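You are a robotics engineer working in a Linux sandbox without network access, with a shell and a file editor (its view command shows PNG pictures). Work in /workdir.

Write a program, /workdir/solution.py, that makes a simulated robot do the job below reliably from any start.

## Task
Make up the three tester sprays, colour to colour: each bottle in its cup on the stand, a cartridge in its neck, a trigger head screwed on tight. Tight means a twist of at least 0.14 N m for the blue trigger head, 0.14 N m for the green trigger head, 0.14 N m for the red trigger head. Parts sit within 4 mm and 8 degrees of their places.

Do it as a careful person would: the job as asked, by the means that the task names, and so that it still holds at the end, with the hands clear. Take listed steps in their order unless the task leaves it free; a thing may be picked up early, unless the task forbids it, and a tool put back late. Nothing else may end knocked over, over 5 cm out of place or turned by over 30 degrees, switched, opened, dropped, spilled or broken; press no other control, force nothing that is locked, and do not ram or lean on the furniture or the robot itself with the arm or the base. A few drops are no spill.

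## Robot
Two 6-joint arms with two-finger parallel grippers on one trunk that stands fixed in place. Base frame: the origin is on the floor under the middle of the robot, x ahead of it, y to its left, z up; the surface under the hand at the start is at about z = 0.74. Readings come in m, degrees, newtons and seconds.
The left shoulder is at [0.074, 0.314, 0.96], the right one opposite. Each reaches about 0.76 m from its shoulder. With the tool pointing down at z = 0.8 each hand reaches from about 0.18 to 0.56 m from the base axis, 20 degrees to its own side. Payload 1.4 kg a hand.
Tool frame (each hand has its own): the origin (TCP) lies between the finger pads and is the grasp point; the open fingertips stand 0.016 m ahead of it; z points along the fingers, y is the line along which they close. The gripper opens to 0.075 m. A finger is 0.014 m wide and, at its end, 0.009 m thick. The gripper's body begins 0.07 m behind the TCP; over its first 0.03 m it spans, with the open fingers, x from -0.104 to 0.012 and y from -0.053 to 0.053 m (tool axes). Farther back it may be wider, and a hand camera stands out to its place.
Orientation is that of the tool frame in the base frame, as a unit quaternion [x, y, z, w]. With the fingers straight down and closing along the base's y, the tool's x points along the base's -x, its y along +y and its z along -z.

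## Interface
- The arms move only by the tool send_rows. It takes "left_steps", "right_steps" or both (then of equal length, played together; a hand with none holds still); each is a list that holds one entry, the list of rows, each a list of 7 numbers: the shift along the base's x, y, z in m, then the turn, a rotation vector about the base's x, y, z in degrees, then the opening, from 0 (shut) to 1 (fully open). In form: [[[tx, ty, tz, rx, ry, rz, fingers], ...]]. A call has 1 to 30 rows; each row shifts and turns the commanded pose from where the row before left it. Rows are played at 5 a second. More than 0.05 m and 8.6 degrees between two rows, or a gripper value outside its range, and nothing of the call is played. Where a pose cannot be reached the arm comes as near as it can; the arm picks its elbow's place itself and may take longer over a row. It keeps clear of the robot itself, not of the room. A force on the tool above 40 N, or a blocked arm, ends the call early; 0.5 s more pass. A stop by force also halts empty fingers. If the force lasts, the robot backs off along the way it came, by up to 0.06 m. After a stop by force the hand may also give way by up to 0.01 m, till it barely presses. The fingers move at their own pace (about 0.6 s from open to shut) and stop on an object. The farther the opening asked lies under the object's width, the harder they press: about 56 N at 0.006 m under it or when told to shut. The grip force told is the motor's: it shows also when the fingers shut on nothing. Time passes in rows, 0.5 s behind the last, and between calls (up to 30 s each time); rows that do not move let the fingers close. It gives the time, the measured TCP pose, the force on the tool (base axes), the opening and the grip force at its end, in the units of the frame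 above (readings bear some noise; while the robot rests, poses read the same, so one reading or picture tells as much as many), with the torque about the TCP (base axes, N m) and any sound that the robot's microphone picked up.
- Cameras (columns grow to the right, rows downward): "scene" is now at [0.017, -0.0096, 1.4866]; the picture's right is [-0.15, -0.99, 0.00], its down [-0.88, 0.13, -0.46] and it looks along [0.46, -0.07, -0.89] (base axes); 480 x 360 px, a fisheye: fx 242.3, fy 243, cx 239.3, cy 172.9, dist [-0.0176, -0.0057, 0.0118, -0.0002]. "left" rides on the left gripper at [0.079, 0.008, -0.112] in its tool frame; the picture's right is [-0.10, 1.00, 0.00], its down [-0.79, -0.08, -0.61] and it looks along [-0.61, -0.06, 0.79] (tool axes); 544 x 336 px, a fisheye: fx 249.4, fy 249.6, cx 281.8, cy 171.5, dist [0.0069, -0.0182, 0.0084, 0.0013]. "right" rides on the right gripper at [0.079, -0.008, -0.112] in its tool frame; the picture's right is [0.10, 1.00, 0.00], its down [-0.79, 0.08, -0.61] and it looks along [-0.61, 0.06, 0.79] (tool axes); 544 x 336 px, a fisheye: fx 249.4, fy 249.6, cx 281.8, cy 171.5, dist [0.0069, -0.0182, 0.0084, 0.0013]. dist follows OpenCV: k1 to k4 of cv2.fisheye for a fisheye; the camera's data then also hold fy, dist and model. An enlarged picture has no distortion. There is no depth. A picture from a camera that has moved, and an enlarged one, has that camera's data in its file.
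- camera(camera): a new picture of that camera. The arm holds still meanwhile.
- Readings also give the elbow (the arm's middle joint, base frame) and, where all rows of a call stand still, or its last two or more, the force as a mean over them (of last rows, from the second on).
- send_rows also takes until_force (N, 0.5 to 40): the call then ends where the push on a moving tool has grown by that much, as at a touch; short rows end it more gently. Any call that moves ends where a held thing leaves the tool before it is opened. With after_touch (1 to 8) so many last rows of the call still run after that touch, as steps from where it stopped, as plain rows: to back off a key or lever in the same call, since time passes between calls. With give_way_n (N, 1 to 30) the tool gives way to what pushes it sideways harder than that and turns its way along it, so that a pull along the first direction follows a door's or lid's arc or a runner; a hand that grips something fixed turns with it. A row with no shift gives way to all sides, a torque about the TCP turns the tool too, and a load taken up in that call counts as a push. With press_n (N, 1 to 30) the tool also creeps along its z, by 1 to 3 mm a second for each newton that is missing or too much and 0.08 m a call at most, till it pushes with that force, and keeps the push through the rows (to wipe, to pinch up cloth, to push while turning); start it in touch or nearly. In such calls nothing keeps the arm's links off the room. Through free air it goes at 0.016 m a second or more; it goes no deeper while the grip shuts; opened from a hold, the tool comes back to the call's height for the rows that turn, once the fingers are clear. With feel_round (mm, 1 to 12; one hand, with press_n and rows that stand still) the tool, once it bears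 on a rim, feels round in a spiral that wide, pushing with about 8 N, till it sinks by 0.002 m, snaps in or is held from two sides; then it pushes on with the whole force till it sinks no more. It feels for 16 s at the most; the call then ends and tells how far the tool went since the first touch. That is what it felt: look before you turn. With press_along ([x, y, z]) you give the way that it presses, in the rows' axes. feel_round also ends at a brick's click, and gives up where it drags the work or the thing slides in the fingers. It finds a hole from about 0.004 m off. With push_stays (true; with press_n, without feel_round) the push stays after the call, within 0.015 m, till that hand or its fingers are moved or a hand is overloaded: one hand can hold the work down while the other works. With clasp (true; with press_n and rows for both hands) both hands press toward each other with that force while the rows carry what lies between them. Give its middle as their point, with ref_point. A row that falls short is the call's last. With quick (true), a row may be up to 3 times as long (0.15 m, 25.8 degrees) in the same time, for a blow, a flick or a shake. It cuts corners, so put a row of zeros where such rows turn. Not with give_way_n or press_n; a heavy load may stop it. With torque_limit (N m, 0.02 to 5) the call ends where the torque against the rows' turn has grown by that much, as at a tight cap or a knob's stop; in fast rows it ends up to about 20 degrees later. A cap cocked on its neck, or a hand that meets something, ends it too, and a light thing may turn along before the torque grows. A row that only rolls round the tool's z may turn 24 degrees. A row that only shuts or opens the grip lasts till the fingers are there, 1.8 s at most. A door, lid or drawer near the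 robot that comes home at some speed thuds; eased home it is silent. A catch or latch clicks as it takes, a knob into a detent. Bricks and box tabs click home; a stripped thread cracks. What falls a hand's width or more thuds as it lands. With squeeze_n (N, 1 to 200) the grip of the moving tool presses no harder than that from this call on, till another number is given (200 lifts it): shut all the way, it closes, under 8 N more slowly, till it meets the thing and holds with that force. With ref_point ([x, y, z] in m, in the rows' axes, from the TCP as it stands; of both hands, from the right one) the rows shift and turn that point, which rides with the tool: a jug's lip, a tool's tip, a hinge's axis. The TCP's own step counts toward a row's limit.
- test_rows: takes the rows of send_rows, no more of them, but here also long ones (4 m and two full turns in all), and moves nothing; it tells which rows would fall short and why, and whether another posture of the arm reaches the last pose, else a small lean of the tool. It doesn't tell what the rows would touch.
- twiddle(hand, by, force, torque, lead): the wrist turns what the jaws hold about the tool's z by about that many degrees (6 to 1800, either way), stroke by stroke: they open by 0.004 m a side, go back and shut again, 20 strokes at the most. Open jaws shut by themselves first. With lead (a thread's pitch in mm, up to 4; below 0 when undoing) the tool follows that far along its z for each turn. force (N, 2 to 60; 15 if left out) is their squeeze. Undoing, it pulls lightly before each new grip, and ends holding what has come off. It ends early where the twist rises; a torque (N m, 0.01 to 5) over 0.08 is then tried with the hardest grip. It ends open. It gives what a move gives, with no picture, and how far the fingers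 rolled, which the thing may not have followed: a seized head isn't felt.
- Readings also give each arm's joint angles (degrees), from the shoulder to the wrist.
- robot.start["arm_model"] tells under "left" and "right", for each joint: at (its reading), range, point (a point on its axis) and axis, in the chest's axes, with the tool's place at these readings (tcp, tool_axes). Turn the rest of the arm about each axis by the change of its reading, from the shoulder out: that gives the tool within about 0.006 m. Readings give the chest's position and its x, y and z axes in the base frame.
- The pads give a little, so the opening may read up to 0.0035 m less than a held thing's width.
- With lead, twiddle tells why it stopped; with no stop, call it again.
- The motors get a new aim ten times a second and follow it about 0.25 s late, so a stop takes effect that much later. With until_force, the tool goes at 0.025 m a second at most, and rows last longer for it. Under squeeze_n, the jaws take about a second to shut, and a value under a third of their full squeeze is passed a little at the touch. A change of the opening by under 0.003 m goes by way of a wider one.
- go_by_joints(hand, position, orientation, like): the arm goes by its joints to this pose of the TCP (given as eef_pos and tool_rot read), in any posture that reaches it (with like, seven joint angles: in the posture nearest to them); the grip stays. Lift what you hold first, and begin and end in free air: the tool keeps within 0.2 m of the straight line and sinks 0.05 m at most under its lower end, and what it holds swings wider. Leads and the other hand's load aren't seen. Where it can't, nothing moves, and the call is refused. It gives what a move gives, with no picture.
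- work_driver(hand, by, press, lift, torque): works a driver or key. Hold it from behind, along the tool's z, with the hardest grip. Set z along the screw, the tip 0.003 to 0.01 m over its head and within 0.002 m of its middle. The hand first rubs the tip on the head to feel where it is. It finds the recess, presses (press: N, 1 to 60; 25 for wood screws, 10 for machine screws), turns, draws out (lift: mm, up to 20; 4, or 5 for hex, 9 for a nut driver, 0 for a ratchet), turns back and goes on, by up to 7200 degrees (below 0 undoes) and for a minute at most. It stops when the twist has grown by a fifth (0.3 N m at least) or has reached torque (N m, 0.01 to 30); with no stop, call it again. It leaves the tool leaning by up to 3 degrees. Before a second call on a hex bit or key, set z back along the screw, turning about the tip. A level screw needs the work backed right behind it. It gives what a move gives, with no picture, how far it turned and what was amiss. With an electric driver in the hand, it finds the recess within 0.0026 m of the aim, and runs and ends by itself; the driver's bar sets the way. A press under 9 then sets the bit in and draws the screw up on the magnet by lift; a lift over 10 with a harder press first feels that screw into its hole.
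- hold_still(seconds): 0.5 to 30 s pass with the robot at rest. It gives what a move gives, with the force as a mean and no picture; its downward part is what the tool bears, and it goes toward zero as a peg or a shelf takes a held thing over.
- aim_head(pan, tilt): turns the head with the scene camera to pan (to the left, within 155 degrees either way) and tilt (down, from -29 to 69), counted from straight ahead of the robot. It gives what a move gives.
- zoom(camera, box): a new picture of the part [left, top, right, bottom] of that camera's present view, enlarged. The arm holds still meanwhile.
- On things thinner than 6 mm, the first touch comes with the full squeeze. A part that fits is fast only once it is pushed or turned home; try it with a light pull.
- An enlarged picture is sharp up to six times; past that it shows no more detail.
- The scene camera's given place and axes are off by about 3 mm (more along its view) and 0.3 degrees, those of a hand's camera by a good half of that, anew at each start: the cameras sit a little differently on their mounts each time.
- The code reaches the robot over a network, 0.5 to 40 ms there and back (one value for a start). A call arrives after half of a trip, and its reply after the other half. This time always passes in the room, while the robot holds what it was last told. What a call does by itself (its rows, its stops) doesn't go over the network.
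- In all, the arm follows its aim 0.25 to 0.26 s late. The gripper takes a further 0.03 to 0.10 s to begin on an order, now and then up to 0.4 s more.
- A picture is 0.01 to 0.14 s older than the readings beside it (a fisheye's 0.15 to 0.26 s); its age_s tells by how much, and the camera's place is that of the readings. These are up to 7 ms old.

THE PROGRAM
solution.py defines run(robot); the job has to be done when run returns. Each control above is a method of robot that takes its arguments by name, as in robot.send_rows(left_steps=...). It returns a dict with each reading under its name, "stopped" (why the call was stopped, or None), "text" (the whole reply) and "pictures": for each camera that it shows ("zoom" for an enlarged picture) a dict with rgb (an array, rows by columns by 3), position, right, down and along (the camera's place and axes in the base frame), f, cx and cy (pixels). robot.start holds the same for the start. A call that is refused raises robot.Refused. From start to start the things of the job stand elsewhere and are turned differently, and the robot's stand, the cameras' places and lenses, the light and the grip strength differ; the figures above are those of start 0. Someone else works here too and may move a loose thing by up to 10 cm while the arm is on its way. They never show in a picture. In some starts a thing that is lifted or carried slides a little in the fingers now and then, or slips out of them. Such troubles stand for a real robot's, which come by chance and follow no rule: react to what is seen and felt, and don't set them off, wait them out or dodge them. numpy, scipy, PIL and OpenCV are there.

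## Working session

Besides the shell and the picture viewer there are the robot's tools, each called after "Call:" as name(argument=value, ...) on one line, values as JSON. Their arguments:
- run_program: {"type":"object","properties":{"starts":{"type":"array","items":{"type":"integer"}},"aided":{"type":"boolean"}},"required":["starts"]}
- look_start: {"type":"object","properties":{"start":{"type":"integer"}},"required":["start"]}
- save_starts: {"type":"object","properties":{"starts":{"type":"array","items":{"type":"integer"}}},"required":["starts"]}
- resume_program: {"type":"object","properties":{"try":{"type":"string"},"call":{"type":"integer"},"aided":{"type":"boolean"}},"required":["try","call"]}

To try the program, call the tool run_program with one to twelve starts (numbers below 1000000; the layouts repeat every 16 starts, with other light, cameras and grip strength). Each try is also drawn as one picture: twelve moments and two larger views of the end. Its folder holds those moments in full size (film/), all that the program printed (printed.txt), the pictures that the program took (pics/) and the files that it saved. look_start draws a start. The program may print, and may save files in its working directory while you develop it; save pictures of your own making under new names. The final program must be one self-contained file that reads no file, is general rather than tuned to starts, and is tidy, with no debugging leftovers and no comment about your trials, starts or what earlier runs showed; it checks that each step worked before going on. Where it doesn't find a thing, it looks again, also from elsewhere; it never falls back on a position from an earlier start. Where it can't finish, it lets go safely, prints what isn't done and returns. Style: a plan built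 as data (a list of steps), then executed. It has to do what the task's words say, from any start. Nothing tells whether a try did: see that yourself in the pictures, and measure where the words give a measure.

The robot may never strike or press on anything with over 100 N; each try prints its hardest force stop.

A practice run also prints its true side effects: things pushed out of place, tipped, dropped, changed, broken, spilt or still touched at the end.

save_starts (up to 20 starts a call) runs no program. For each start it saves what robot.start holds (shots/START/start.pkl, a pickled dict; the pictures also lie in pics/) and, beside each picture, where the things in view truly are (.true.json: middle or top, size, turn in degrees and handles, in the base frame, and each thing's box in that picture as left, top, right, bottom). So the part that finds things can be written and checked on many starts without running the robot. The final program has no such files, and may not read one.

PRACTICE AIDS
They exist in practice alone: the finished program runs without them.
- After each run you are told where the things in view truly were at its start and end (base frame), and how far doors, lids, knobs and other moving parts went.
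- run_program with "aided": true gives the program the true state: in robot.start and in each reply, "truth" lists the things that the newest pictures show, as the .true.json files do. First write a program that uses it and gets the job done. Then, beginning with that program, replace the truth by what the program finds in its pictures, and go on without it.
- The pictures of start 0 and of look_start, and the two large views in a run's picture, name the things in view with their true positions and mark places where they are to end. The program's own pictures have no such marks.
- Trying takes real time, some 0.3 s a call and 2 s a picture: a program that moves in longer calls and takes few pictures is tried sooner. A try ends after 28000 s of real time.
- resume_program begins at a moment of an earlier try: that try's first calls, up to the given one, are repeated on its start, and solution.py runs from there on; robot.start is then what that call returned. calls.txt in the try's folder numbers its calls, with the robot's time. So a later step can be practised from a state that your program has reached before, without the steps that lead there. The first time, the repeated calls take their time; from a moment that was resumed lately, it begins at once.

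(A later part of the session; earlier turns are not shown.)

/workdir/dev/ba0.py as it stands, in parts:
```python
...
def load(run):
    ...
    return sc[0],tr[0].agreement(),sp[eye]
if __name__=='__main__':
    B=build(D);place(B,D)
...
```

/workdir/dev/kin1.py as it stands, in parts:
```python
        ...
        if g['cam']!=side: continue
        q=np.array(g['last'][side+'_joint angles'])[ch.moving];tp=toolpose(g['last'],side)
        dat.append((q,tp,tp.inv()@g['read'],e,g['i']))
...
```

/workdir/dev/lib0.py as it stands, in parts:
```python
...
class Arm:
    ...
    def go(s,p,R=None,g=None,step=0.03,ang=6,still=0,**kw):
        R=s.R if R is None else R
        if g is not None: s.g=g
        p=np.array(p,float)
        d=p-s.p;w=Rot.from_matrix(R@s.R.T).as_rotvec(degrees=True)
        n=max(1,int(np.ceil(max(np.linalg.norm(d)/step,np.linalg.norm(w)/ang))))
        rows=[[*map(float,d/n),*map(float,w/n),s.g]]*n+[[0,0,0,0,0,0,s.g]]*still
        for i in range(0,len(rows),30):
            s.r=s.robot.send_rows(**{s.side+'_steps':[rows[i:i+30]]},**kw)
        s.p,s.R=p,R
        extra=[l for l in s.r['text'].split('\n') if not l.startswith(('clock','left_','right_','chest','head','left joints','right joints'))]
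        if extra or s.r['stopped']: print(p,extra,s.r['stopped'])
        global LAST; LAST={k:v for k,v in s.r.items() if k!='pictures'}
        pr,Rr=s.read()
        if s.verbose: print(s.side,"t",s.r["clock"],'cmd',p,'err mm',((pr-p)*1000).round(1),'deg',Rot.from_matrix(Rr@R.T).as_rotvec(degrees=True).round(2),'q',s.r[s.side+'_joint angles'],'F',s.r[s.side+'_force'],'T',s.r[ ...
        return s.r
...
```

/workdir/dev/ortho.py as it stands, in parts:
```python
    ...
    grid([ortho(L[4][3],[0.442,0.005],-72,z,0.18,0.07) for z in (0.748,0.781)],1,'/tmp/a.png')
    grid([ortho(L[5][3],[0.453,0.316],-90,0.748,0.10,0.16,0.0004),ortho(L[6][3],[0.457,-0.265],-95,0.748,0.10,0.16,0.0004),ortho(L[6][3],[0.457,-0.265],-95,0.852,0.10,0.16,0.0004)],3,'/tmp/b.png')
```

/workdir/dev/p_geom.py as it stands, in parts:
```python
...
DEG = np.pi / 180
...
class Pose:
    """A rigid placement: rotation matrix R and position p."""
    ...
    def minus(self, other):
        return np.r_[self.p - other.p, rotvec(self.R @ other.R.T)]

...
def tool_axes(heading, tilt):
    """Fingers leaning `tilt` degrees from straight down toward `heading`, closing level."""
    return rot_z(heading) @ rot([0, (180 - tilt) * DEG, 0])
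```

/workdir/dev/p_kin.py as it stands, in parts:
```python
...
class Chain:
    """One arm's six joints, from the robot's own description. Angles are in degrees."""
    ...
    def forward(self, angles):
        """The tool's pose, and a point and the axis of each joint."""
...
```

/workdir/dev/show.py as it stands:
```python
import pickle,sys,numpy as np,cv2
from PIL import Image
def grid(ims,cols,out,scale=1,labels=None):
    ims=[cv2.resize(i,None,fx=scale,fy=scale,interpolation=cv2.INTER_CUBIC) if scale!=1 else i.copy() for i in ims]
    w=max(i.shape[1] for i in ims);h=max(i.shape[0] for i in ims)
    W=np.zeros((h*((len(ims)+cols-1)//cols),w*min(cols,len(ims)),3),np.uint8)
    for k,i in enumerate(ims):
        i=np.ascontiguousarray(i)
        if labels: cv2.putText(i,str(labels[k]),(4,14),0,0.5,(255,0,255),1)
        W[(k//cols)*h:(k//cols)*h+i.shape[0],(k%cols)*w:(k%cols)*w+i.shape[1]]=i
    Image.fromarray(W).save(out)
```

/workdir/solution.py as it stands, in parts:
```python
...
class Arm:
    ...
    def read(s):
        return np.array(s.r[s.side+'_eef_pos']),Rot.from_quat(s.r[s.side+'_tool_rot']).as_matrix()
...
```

View /tmp/a.png

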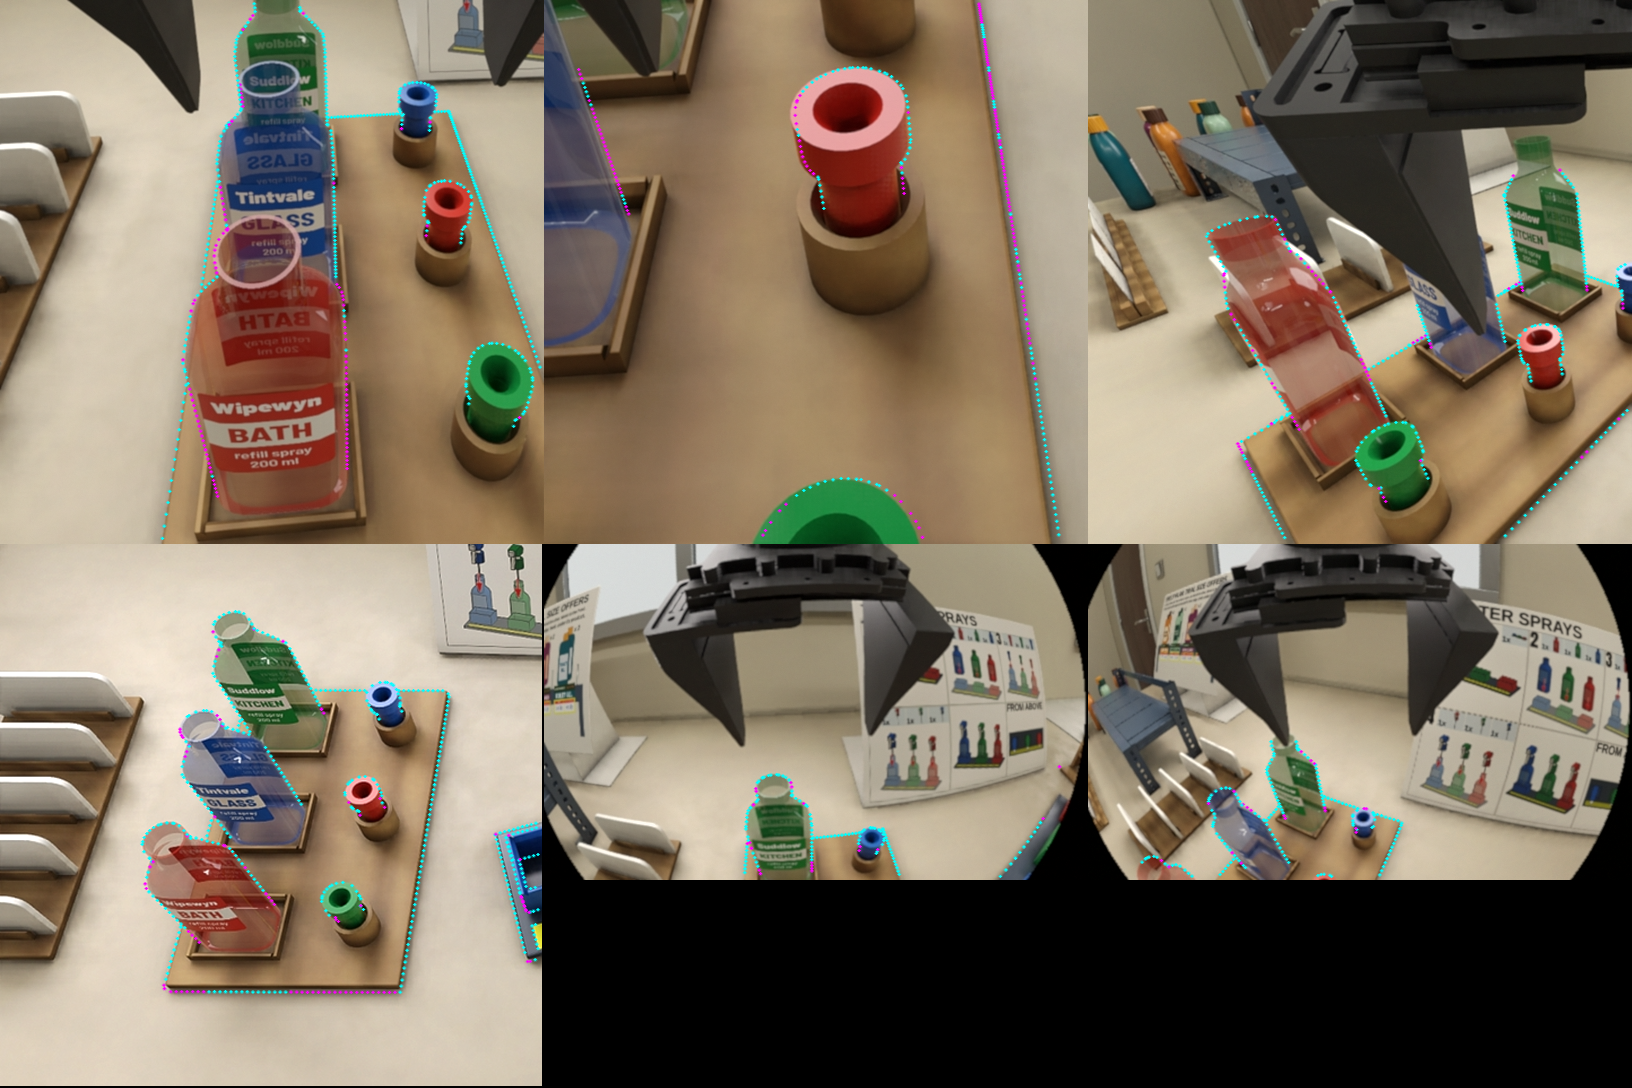

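```bash
cd /workdir/dev; cat >> p_kin.py <<'E'
E
python3 - <<'E'
s=open('p_kin.py').read()
s=s.rstrip('\n')+'''

    def inverse(self, goal, seed):
        """Joint angles for the tool pose `goal`, and by how much (m) they miss it."""
        angles = np.array(seed, float)
        weight = np.array([1, 1, 1, 0.2, 0.2, 0.2])
        low, high = self.limits.T
        for _ in range(60):
            tool, jacobian = self.jacobian(angles)
            miss = goal.minus(tool) * weight
            if np.linalg.norm(miss) < 2e-6:
                break
            jacobian = jacobian * weight[:, None]
            step = np.linalg.solve(jacobian.T @ jacobian + 1e-9 * np.eye(6), jacobian.T @ miss)
            angles = np.clip(angles + step / max(1.0, np.abs(step).max() / 15), low, high)
        return angles, np.linalg.norm(miss)


'''
open('p_kin.py','w').write(s)
E
cat > e3.py <<'E'
import pickle
def toolpose(r,side): return Pose(Rotation.from_quat(r[side+'_tool_rot']).as_matrix(),r[side+'_eef_pos'])
def run(robot):
    rng=np.random.default_rng(0);log=[];pics=[]
    A={}
    for side in ('left','right'):
        ch=Chain(robot.start['arm_model'][side],np.array(robot.start['chest position']))
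        A[side]=[ch,ch.at.copy()]
    def go(goals,n,still,g=1.0,**kw):
        rows={}
        for side,q in goals.items():
            ch,q0=A[side];P=[ch.forward(q0+(q-q0)*k/n)[0] for k in range(n+1)]
            rows[side+'_steps']=[[[*map(float,b.minus(a)*[1,1,1,1/DEG,1/DEG,1/DEG]),g] for a,b in zip(P,P[1:])]+[[0,0,0,0,0,0,g]]*still]
            A[side][1]=q
        r=robot.send_rows(**rows,**kw)
        if r['stopped']: print(r['text'])
        log.append(({s:A[s][1].copy() for s in A},n,still,{k:v for k,v in r.items() if k not in('pictures','truth')}))
        return r
    def ik(side,p,h,t): return A[side][0].inverse(Pose(tool_axes(h,t),p),A[side][1])[0]
    go({s:A[s][1] for s in A},1,3)
    go({'right':ik('right',[0.38,-0.41,1.0],0,10)},8,2)
    for pl,pr in [(([0.38,0.3,1.0],0,30),([0.38,-0.3,1.02],0,30)),(([0.50,0.25,0.98],-10,40),([0.50,-0.2,1.02],10,40)),(([0.42,0.12,0.9],-20,25),([0.42,-0.12,0.92],20,25))]:
        base={'left':ik('left',*pl),'right':ik('right',*pr)}
        go(base,20,4)
        for k in range(24):
            amp=[3,3,1.5][k%3]
            n,still=[(3,5),(6,0),(2,2)][k%3]
            go({s:base[s]+rng.uniform(-amp,amp,6) for s in A},n,still)
            if k%3==1: go({s:A[s][1] for s in A},1,0);go({s:A[s][1] for s in A},1,5)
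    go({'left':ik('left',[0.42,0.08,0.95],0,25),'right':ik('right',[0.44,-0.07,0.97],75,40)},22,4)
    for g in (1.0,0.0):
        go({s:A[s][1] for s in A},1,5,g)
        pics.append((robot.camera(camera='right')['pictures']['right'],robot.zoom(camera='right',box=[170,60,390,280])['pictures']['zoom'],robot.camera(camera='left')['pictures']['left'],log[-1][3]))
    go({'left':ik('left',[0.42,0.08,0.95],0,25),'right':ik('right',[0.44,-0.12,0.92],75,40)},8,4)
    pics.append((robot.camera(camera='right')['pictures']['right'],robot.zoom(camera='right',box=[170,60,390,280])['pictures']['zoom'],robot.camera(camera='left')['pictures']['left'],log[-1][3]))
    pickle.dump((log,pics),open('log.pkl','wb'))
E
cat p_geom.py p_kin.py e3.py > ../solution.py
```

```text
(no output)
```

Call:
run_program(starts=[4,7])

```text
start 4: the program ran to its end; ended at 220 s after 138 calls; force stops 0; side effects: none; picture: runs/006_start4/film.png
truly, at the start (base frame, m): tester stand middle [0.442, 0.005, 0.76], turned -72.0 degrees; blue tester bottle middle [0.453, 0.354, 0.816], turned -90.0 degrees; blue cartridge middle [0.543, 0.266, 0.774], turned -90.0 degrees; green tester bottle middle [0.543, 0.354, 0.816], turned -90.0 degrees; green cartridge middle [0.363, 0.266, 0.774], turned -90.0 degrees; red tester bottle middle [0.363, 0.354, 0.816], turned -90.0 degrees; red cartridge middle [0.453, 0.266, 0.774], turned -90.0 degrees; blue trigger head middle [0.546, -0.284, 0.836], turned -5.0 degrees; green trigger head middle [0.456, -0.276, 0.836], turned -5.0 degrees; red trigger head middle [0.366, -0.269, 0.836], turned -5.0 degrees; sprayer board middle [0.457, -0.265, 0.796], turned -95.0 degrees; blue dishcloth middle [0.381, -0.602, 0.753];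 shelf divider middle [0.36, 0.547, 0.775], turned 0.0 degrees; yellow tray middle [0.58, -0.602, 0.752], turned -90.0 degrees; shelf divider middle [0.41, 0.547, 0.775], turned 0.0 degrees; shelf divider middle [0.46, 0.547, 0.775], turned 0.0 degrees
truly, at the end (base frame, m): tester stand middle [0.442, 0.005, 0.76], turned -72.0 degrees; blue tester bottle middle [0.453, 0.354, 0.816], turned -90.0 degrees; blue cartridge middle [0.543, 0.266, 0.774], turned -90.0 degrees; green tester bottle middle [0.543, 0.354, 0.816], turned -90.0 degrees; green cartridge middle [0.363, 0.266, 0.774], turned -90.0 degrees; red tester bottle middle [0.363, 0.354, 0.816], turned -90.0 degrees; red cartridge middle [0.453, 0.266, 0.774], turned -90.0 degrees; blue trigger head middle [0.546, -0.284, 0.836], turned -5.0 degrees; green trigger head middle [0.456, -0.276, 0.836], turned -5.0 degrees; red trigger head middle [0.366, -0.269, 0.836], turned -5.0 degrees; sprayer board middle [0.457, -0.265, 0.796], turned -95.0 degrees; bottle board middle [0.453, 0.316, 0.756], turned -90.0 degrees; tester leaflet middle [0.722, 0.033, 0.873], turned -92.0 degrees

start 7: the program ran to its end; ended at 215 s after 138 calls; force stops 0; side effects: none; picture: runs/006_start7/film.png
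truly, at the start (base frame, m): tester stand middle [0.456, 0.0, 0.76], turned -94.0 degrees; blue tester bottle middle [0.46, 0.353, 0.816], turned -90.0 degrees; blue cartridge middle [0.55, 0.265, 0.774], turned -90.0 degrees; green tester bottle middle [0.55, 0.353, 0.816], turned -90.0 degrees; green cartridge middle [0.37, 0.265, 0.774], turned -90.0 degrees; red tester bottle middle [0.37, 0.353, 0.816], turned -90.0 degrees; red cartridge middle [0.46, 0.265, 0.774], turned -90.0 degrees; blue trigger head middle [0.549, -0.287, 0.836], turned -6.0 degrees; green trigger head middle [0.459, -0.278, 0.836], turned -6.0 degrees; red trigger head middle [0.37, -0.268, 0.836], turned -6.0 degrees; sprayer board middle [0.461, -0.267, 0.796], turned -96.0 degrees; blue dishcloth middle [0.381, -0.602, 0.753]; shelf divider middle [0.36, 0.547, 0.775], turned 0.0 degrees; yellow tray middle [0.58, -0.602, 0.752], turned -90.0 degrees; shelf divider middle [0.41, 0.547, 0.775], turned 0.0 degrees; shelf divider middle [0.46, 0.547, 0.775], turned 0.0 degrees
truly, at the end (base frame, m): tester stand middle [0.456, 0.0, 0.76], turned -94.0 degrees; blue tester bottle middle [0.46, 0.353, 0.816], turned -90.0 degrees; blue cartridge middle [0.55, 0.265, 0.774], turned -90.0 degrees; green tester bottle middle [0.55, 0.353, 0.816], turned -90.0 degrees; green cartridge middle [0.37, 0.265, 0.774], turned -90.0 degrees; red tester bottle middle [0.37, 0.353, 0.816], turned -90.0 degrees; red cartridge middle [0.46, 0.265, 0.774], turned -90.0 degrees; blue trigger head middle [0.549, -0.287, 0.836], turned -6.0 degrees; green trigger head middle [0.459, -0.278, 0.836], turned -6.0 degrees; red trigger head middle [0.37, -0.268, 0.836], turned -6.0 degrees; sprayer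 board middle [0.461, -0.267, 0.796], turned -96.0 degrees; bottle board middle [0.46, 0.315, 0.756], turned -90.0 degrees; tester leaflet middle [0.723, -0.031, 0.873], turned -90.0 degrees
```

```bash
cd /workdir/dev; python3 -c "import matplotlib; print(matplotlib.__version__)"; cat > fr1.py <<'E'
exec(open('ba0.py').read().split("if __name__")[0]);exec(open('p_kin.py').read())
import matplotlib;matplotlib.use('Agg');import matplotlib.pyplot as plt
fig,ax=plt.subplots(4,6,figsize=(19,11))
for si,s in enumerate((4,7)):
  st=pickle.load(open(f'../shots/{s}/start.pkl','rb'));log,pics=pickle.load(open(f'../runs/006_start{s}/log.pkl','rb'))
  for k,side in enumerate(('left','right')):
    ch=Chain(st['arm_model'][side],np.array(st['chest position']))
    C=np.array([l[0][side] for l in log]);Q=np.array([np.array(l[3][side+'_joint angles'])[ch.moving] for l in log]);still=np.array([l[2] for l in log])
    tau=np.array([ch.jacobian(q)[1].T/DEG@np.r_[l[3][side+'_force'],l[3][side+'_ft_torque']] for q,l in zip(Q,log)])
    m=still>=2;E=C-Q
    f=[np.polyfit(E[m,j],tau[m,j],1) for j in range(6)]
    print(s,side,'kp Nm/rad',np.array([-a[0]/DEG for a in f]),'zero at',np.array([-a[1]/a[0] for a in f]),'res',np.array([np.std(tau[m,j]-np.polyval(f[j],E[m,j])) for j in range(6)]))
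    dq=np.diff(Q,axis=0,prepend=Q[:1])
    for j in range(6):
        a=ax[2*si+k,j]
        for sv,c in ((5,'b'),(2,'g'),(0,'r')):
            mm=(still==sv)&(np.abs(dq[:,j])<6);a.scatter(dq[mm,j],E[mm,j],c=c,s=6+(np.arange(len(Q))[mm]//41)*14,alpha=.6)
        a.grid();a.set_title(f'{s} {side} J{j+1}')
plt.tight_layout();plt.savefig('/tmp/a.png',dpi=90)
grid([p[k]['rgb'][::-1,::-1] for p in pics for k in (1,)]+[p[2]['rgb'][::-1,::-1] for p in pics],3,'/tmp/b.png')
E
python3 fr1.py
```

```text
Traceback (most recent call last):
  File "<string>", line 1, in <module>
    import matplotlib; print(matplotlib.__version__)
    ^^^^^^^^^^^^^^^^^
ModuleNotFoundError: No module named 'matplotlib'
Traceback (most recent call last):
  File "/workdir/dev/fr1.py", line 2, in <module>
    import matplotlib;matplotlib.use('Agg');import matplotlib.pyplot as plt
    ^^^^^^^^^^^^^^^^^
ModuleNotFoundError: No module named 'matplotlib'
```

```bash
cd /workdir/dev; cat >> show.py <<'E'
def plot(series,xr=None,yr=None,size=(310,240),title='',line=False):
    im=np.full((size[1],size[0],3),255,np.uint8)
    X=np.concatenate([s[0] for s in series]);Y=np.concatenate([s[1] for s in series])
    xr=xr or (X.min(),X.max()+1e-9);yr=yr or (Y.min(),Y.max()+1e-9)
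    f=lambda x,y:(int(25+(x-xr[0])/(xr[1]-xr[0])*(size[0]-32)),int(size[1]-16-(y-yr[0])/(yr[1]-yr[0])*(size[1]-32)))
    def ticks(a,b):
        st=10**np.floor(np.log10((b-a)/4));st*=[k for k in(1,2,5,10) if (b-a)/(st*k)<=8][0];return np.arange(np.ceil(a/st),np.floor(b/st)+1)*st
    for t in ticks(*xr): cv2.line(im,f(t,yr[0]),f(t,yr[1]),(220,220,220));cv2.putText(im,'%g'%round(t,6),(f(t,yr[0])[0]-8,size[1]-3),0,.33,(0,0,0))
    for t in ticks(*yr): cv2.line(im,f(xr[0],t),f(xr[1],t),(220,220,220));cv2.putText(im,'%g'%round(t,6),(0,f(xr[0],t)[1]+3),0,.33,(0,0,0))
    for x,y,c in series:
        pts=[f(a,b) for a,b in zip(x,y)]
        for p in pts: cv2.circle(im,p,2,c,-1)
        if line and len(pts)>1: cv2.polylines(im,[np.array(pts)],False,c,1)
    cv2.putText(im,title,(40,11),0,.42,(0,0,0));return im
E
python3 - <<'E'
s=open('fr1.py').read()
s=s.replace("import matplotlib;matplotlib.use('Agg');import matplotlib.pyplot as plt\nfig,ax=plt.subplots(4,6,figsize=(19,11))","from show import plot\nP=[]")
s=s[:s.index("        a=ax[")]+"""        P.append(plot([(dq[mm,j],E[mm,j],c) for sv,c in ((5,(0,0,255)),(2,(0,170,0)),(0,(255,0,0))) for mm in [(still==sv)&(np.abs(dq[:,j])<6)]],(-6,6),(-2.5,2.5),title=f'{s} {side} J{j+1}'))
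grid(P,6,'/tmp/a.png')
"""+s[s.index("grid([p[k]"):]
open('fr1.py','w').write(s)
E
python3 fr1.py
```

```text
4 left kp Nm/rad [33.53  1.68 77.67 -1.58  3.06  5.71] zero at [ 0.08  5.    0.05 -6.45 -0.2  -0.06] res [0.21 0.67 0.54 0.91 0.13 0.05]
4 right kp Nm/rad [37.5   3.11 75.46 -2.22  1.79  5.49] zero at [-0.02  1.58 -0.02 -0.9   0.11  0.  ] res [0.26 0.76 0.57 0.96 0.15 0.07]
7 left kp Nm/rad [35.04  6.38 75.83 -1.09  0.9   5.91] zero at [-0.02  1.77 -0.06 -9.88  1.24 -0.1 ] res [0.23 0.65 0.53 0.83 0.17 0.05]
7 right kp Nm/rad [33.46  1.64 66.57 -4.96  1.54  5.56] zero at [-0.03  2.96 -0.15 -0.46  0.07 -0.07] res [0.26 0.67 0.6  0.87 0.15 0.06]
```

View /tmp/a.png

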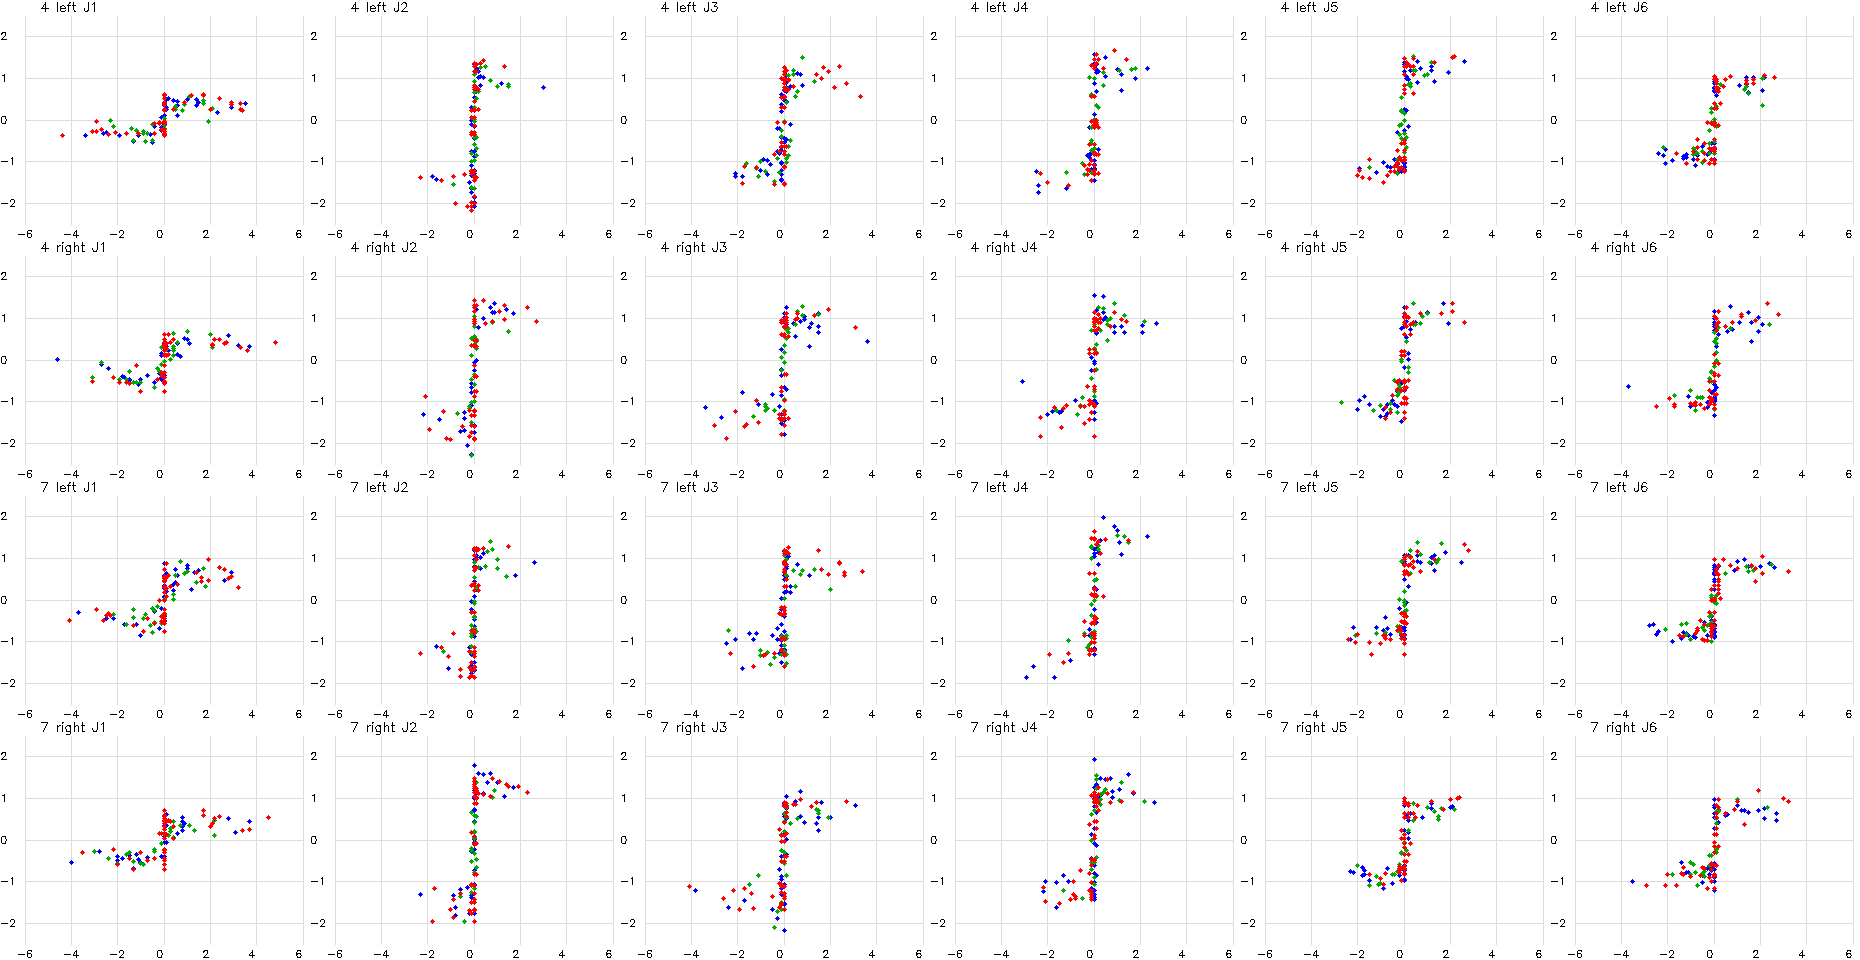

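View /tmp/b.png

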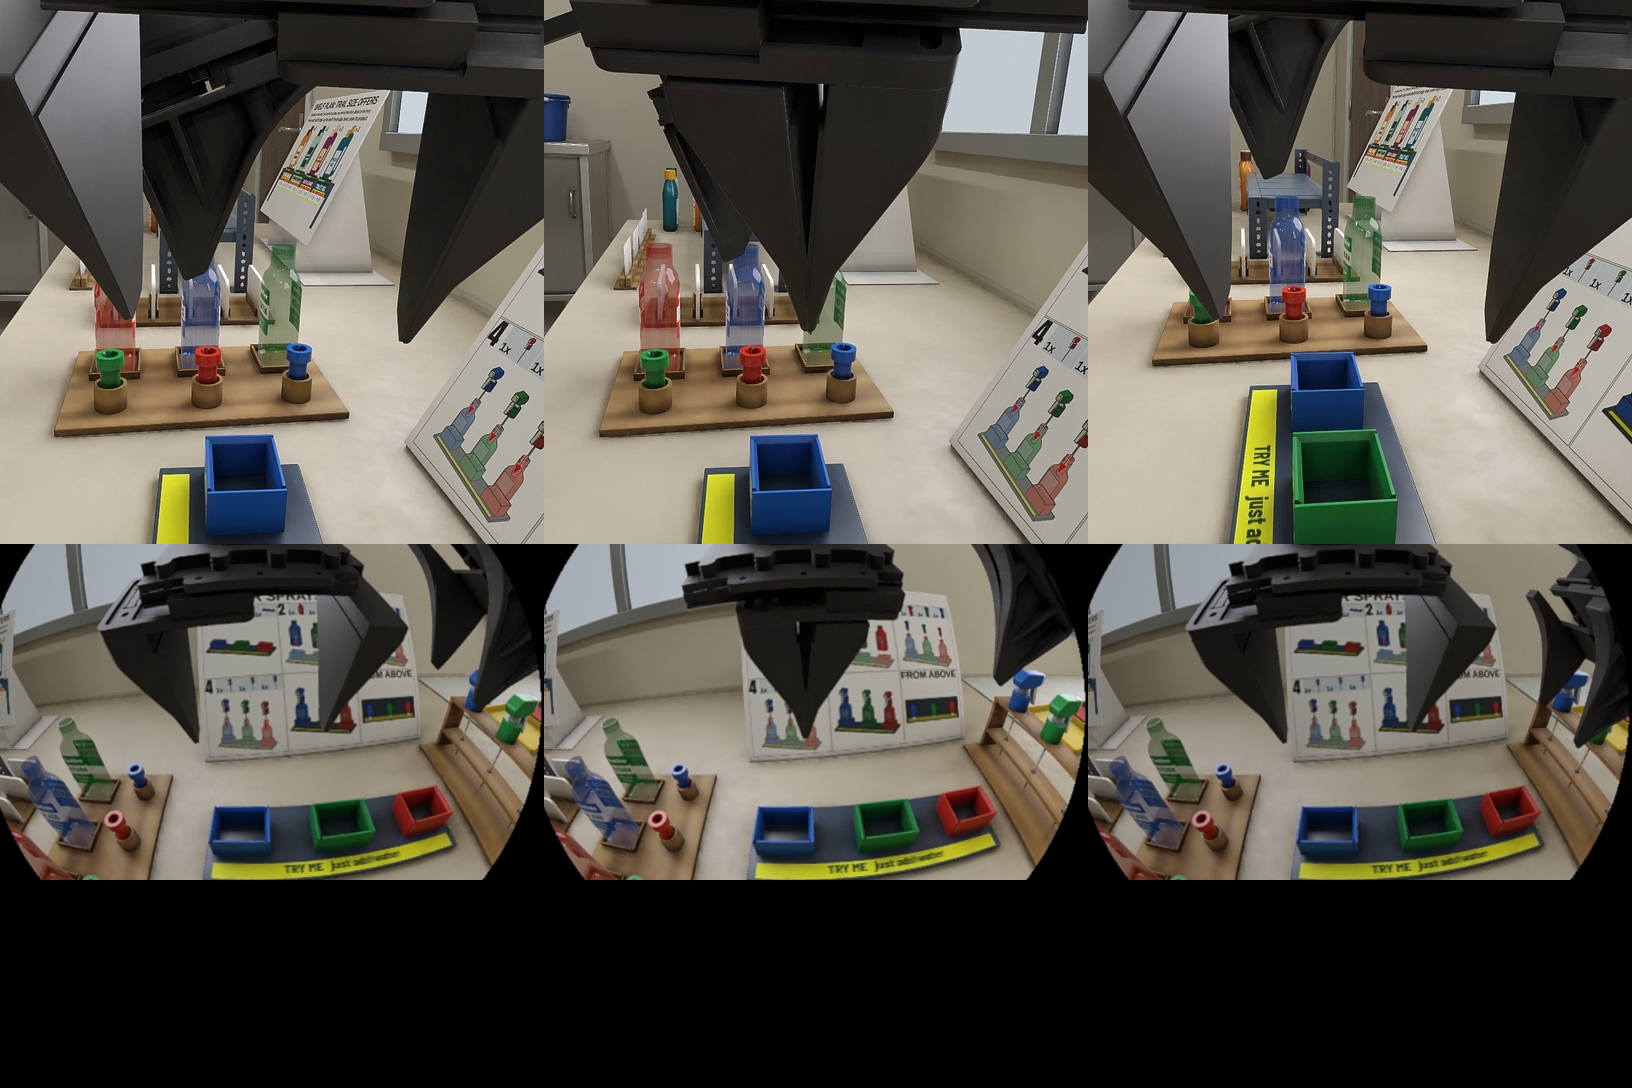

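```bash
cd /workdir/dev; cat > reach.py <<'E'
exec(open('ba0.py').read().split("if __name__")[0]);exec(open('p_kin.py').read())
st=pickle.load(open('../shots/4/start.pkl','rb'));ch=Chain(st['arm_model']['right'],np.array(st['chest position']))
ch.limits=ch.limits+[2.5,-2.5];ch.limits[2,0]=28
def rng(d,z,t):
    q=np.array([0,20,90,50,90,0.]);ok=[]
    for h in range(0,140,5):
        q2,m=ch.inverse(Pose(tool_axes(h,t),[0.06+d,-0.3,z]),q)
        if m<1e-4: ok.append(h);q=q2
    return '%3d-%3d'%(ok[0],ok[-1]) if ok and len(ok)==(ok[-1]-ok[0])//5+1 else ('   -   ' if not ok else 'gap    ')
T=(5,15,20,25,35,45,55)
print('             ',*['%7d'%t for t in T])
for z in (0.875,0.92,0.98,1.03):
    for d in (0.30,0.42,0.46,0.48,0.50,0.52,0.58,0.62):
        print('z %.3f d %.2f'%(z,d),*[rng(d,z,t) for t in T])
E
python3 reach.py
```

```text
                    5      15      20      25      35      45      55
z 0.875 d 0.30   0-120   0-110   0-110   0-105   0-100   0- 90   0- 80
z 0.875 d 0.42   0-115   0-110   0-110   0-105   0-100   0- 95   0- 90
z 0.875 d 0.46   0-115   0-110   0-110   0-105   0- 95   0- 90   0- 85
z 0.875 d 0.48   0-115   0-110   0-105   0- 95   0- 90   0- 85   0- 85
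z 0.875 d 0.50  75-115   0- 90   0- 90   0- 85   0- 85   0- 85   0- 80
z 0.875 d 0.52    -      0- 45   0- 70   0- 75   0- 75   0- 80   0- 80
z 0.875 d 0.58    -       -       -       -      0- 45   0- 55   0- 65
z 0.875 d 0.62    -       -       -       -       -      0- 40   0- 50
z 0.920 d 0.30   0-120   0-110   0-110   0-105   0-100   0- 90   0- 80
z 0.920 d 0.42   0-115   0-110   0-110   0-105   0- 95   0- 90   0- 85
z 0.920 d 0.46   0-115   0-100   0- 95   0- 90   0- 85   0- 85   0- 80
z 0.920 d 0.48 115-115   0- 80   0- 85   0- 85   0- 80   0- 80   0- 80
z 0.920 d 0.50    -      0- 55   0- 70   0- 75   0- 75   0- 75   0- 75
z 0.920 d 0.52    -       -      0- 40   0- 60   0- 70   0- 75   0- 75
z 0.920 d 0.58    -       -       -       -      0- 35   0- 50   0- 60
z 0.920 d 0.62    -       -       -       -       -      0- 30   0- 45
z 0.980 d 0.30   0-120   0-110   0-110   0-100   0- 90   0- 85   0- 80
z 0.980 d 0.42    -      0- 80   0- 80   0- 80   0- 80   0- 80   0- 75
z 0.980 d 0.46    -      0- 50   0- 65   0- 70   0- 75   0- 75   0- 75
z 0.980 d 0.48    -       -      0- 50   0- 60   0- 70   0- 70   0- 75
z 0.980 d 0.50    -       -      0- 15   0- 50   0- 65   0- 70   0- 70
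z 0.980 d 0.52    -       -       -      0- 20   0- 55   0- 65   0- 70
z 0.980 d 0.58    -       -       -       -       -      0- 40   0- 50
z 0.980 d 0.62    -       -       -       -       -      0-  5   0- 40
z 1.030 d 0.30   0- 55   0- 75   0- 75   0- 75   0- 75   0- 75   0- 70
z 1.030 d 0.42    -      0- 25   0- 50   0- 60   0- 65   0- 70   0- 70
z 1.030 d 0.46    -       -      0- 20   0- 45   0- 60   0- 65   0- 70
z 1.030 d 0.48    -       -       -      0- 30   0- 55   0- 65   0- 65
z 1.030 d 0.50    -       -       -       -      0- 45   0- 60   0- 65
z 1.030 d 0.52    -       -       -       -      0- 35   0- 50   0- 60
z 1.030 d 0.58    -       -       -       -       -      0- 20   0- 45
z 1.030 d 0.62    -       -       -       -       -       -      0- 25
```

```bash
cd /workdir; ls; ls dev; wc -l dev/*.py; cat dev/p_geom.py dev/p_kin.py
```

```text
dev
kin0.py
mont.py
pics
runs
shots
solution.py
start0
tab.py
ba0.py
ba1.pkl
ba1.py
e1.py
e2.py
e3.py
eyes.pkl
fr1.py
kin1.py
lib0.py
models_dev.py
ortho.py
p_geom.py
p_kin.py
p_vision.py
reach.py
show.py
   55 dev/ba0.py
   61 dev/ba1.py
   28 dev/e1.py
   23 dev/e2.py
   36 dev/e3.py
   17 dev/fr1.py
   23 dev/kin1.py
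   47 dev/lib0.py
   55 dev/models_dev.py
   22 dev/ortho.py
   79 dev/p_geom.py
   53 dev/p_kin.py
  278 dev/p_vision.py
   14 dev/reach.py
   25 dev/show.py
  816 total
import cv2
import numpy as np
from scipy.optimize import least_squares
from scipy.spatial import ConvexHull
from scipy.spatial.transform import Rotation

# ---------------------------------------------------------------- poses

MM = 0.001
DEG = np.pi / 180
UP = np.array([0.0, 0.0, 1.0])


def unit(v):
    return v / np.maximum(np.linalg.norm(v, axis=-1, keepdims=True), 1e-12)


def rot(vector):
    return Rotation.from_rotvec(vector).as_matrix()


def rot_z(degrees):
    return rot(UP * degrees * DEG)


def rotvec(matrix):
    return Rotation.from_matrix(matrix).as_rotvec()


def wrap(degrees, period=360.0):
    return (degrees + period / 2) % period - period / 2


class Pose:
    """A rigid placement: rotation matrix R and position p."""

    def __init__(self, R=None, p=(0, 0, 0)):
        self.R = np.eye(3) if R is None else np.array(R, float)
        self.p = np.array(p, float)

    def __matmul__(self, other):
        return Pose(self.R @ other.R, self.R @ other.p + self.p)

    def inv(self):
        return Pose(self.R.T, -self.R.T @ self.p)

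    def apply(self, points):
        return np.asarray(points, float) @ self.R.T + self.p

    def moved(self, step):
        """Shifted by step[:3] and turned about its own origin by step[3:], in base axes."""
        step = np.asarray(step, float)
        return Pose(rot(step[3:]) @ self.R if len(step) > 3 else self.R, self.p + step[:3])

    def minus(self, other):
        return np.r_[self.p - other.p, rotvec(self.R @ other.R.T)]

    def turned(self, degrees, about):
        """Turned about the vertical through the point `about`."""
        return Pose(rot_z(degrees) @ self.R, rot_z(degrees) @ (self.p - about) + about)

    @property
    def yaw(self):
        return np.arctan2(self.R[1, 0] - self.R[0, 1], self.R[0, 0] + self.R[1, 1]) / DEG

    @property
    def lean(self):
        return np.arccos(np.clip(self.R[2, 2], -1, 1)) / DEG


def upright(p, yaw=0.0):
    return Pose(rot_z(yaw), p)


def tool_axes(heading, tilt):
    """Fingers leaning `tilt` degrees from straight down toward `heading`, closing level."""
    return rot_z(heading) @ rot([0, (180 - tilt) * DEG, 0])


# ---------------------------------------------------------------- the arm's geometry

class Chain:
    """One arm's six joints, from the robot's own description. Angles are in degrees."""

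    def __init__(self, model, chest):
        moving = [k for k, (low, high) in enumerate(model['range']) if high > low]
        self.moving = moving
        self.at, self.limits = np.array(model['at'])[moving], np.array(model['range'])[moving]
        self.points = np.array(model['point'])[moving] + chest
        self.axes = unit(np.array(model['axis'])[moving])
        tool = Rotation.from_matrix(np.array(model['tool_axes']).T).as_matrix()
        self.tool = Pose(tool, np.array(model['tcp']) + chest)

    def forward(self, angles):
        """The tool's pose, and a point and the axis of each joint."""
        turns = Rotation.from_rotvec(self.axes * ((angles - self.at) * DEG)[:, None]).as_matrix()
        link, points, axes = Pose(), [], []
        for turn, point, axis in zip(turns, self.points, self.axes):
            points.append(link.apply(point))
            axes.append(link.R @ axis)
            link = link @ Pose(turn, point - turn @ point)
        return link @ self.tool, np.array(points), np.array(axes)

    def jacobian(self, angles):
        tool, points, axes = self.forward(angles)
        return tool, np.c_[np.cross(axes, tool.p - points), axes].T * DEG

    def sag(self, angles):
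        """The torque of the arm's own weight at each joint, in N m."""
        tool, points, axes = self.forward(angles)
        centres = [(points[1] + points[2]) / 2, (points[2] + points[3]) / 2, points[4], tool.apply([-0.04, 0, -0.1])]
        torque = np.zeros(6)
        for centre, mass, last in zip(centres, (1.4, 1.0, 0.8, 0.7), (2, 3, 4, 6)):
            torque[:last] += np.sum(np.cross(centre - points, -9.81 * mass * UP) * axes, 1)[:last]
        return torque

    def inverse(self, goal, seed):
        """Joint angles for the tool pose `goal`, and by how much (m) they miss it."""
        angles = np.array(seed, float)
        weight = np.array([1, 1, 1, 0.2, 0.2, 0.2])
        low, high = self.limits.T
        for _ in range(60):
            tool, jacobian = self.jacobian(angles)
            miss = goal.minus(tool) * weight
            if np.linalg.norm(miss) < 2e-6:
                break
            jacobian = jacobian * weight[:, None]
            step = np.linalg.solve(jacobian.T @ jacobian + 1e-9 * np.eye(6), jacobian.T @ miss)
            angles = np.clip(angles + step / max(1.0, np.abs(step).max() / 15), low, high)
        return angles, np.linalg.norm(miss)
```

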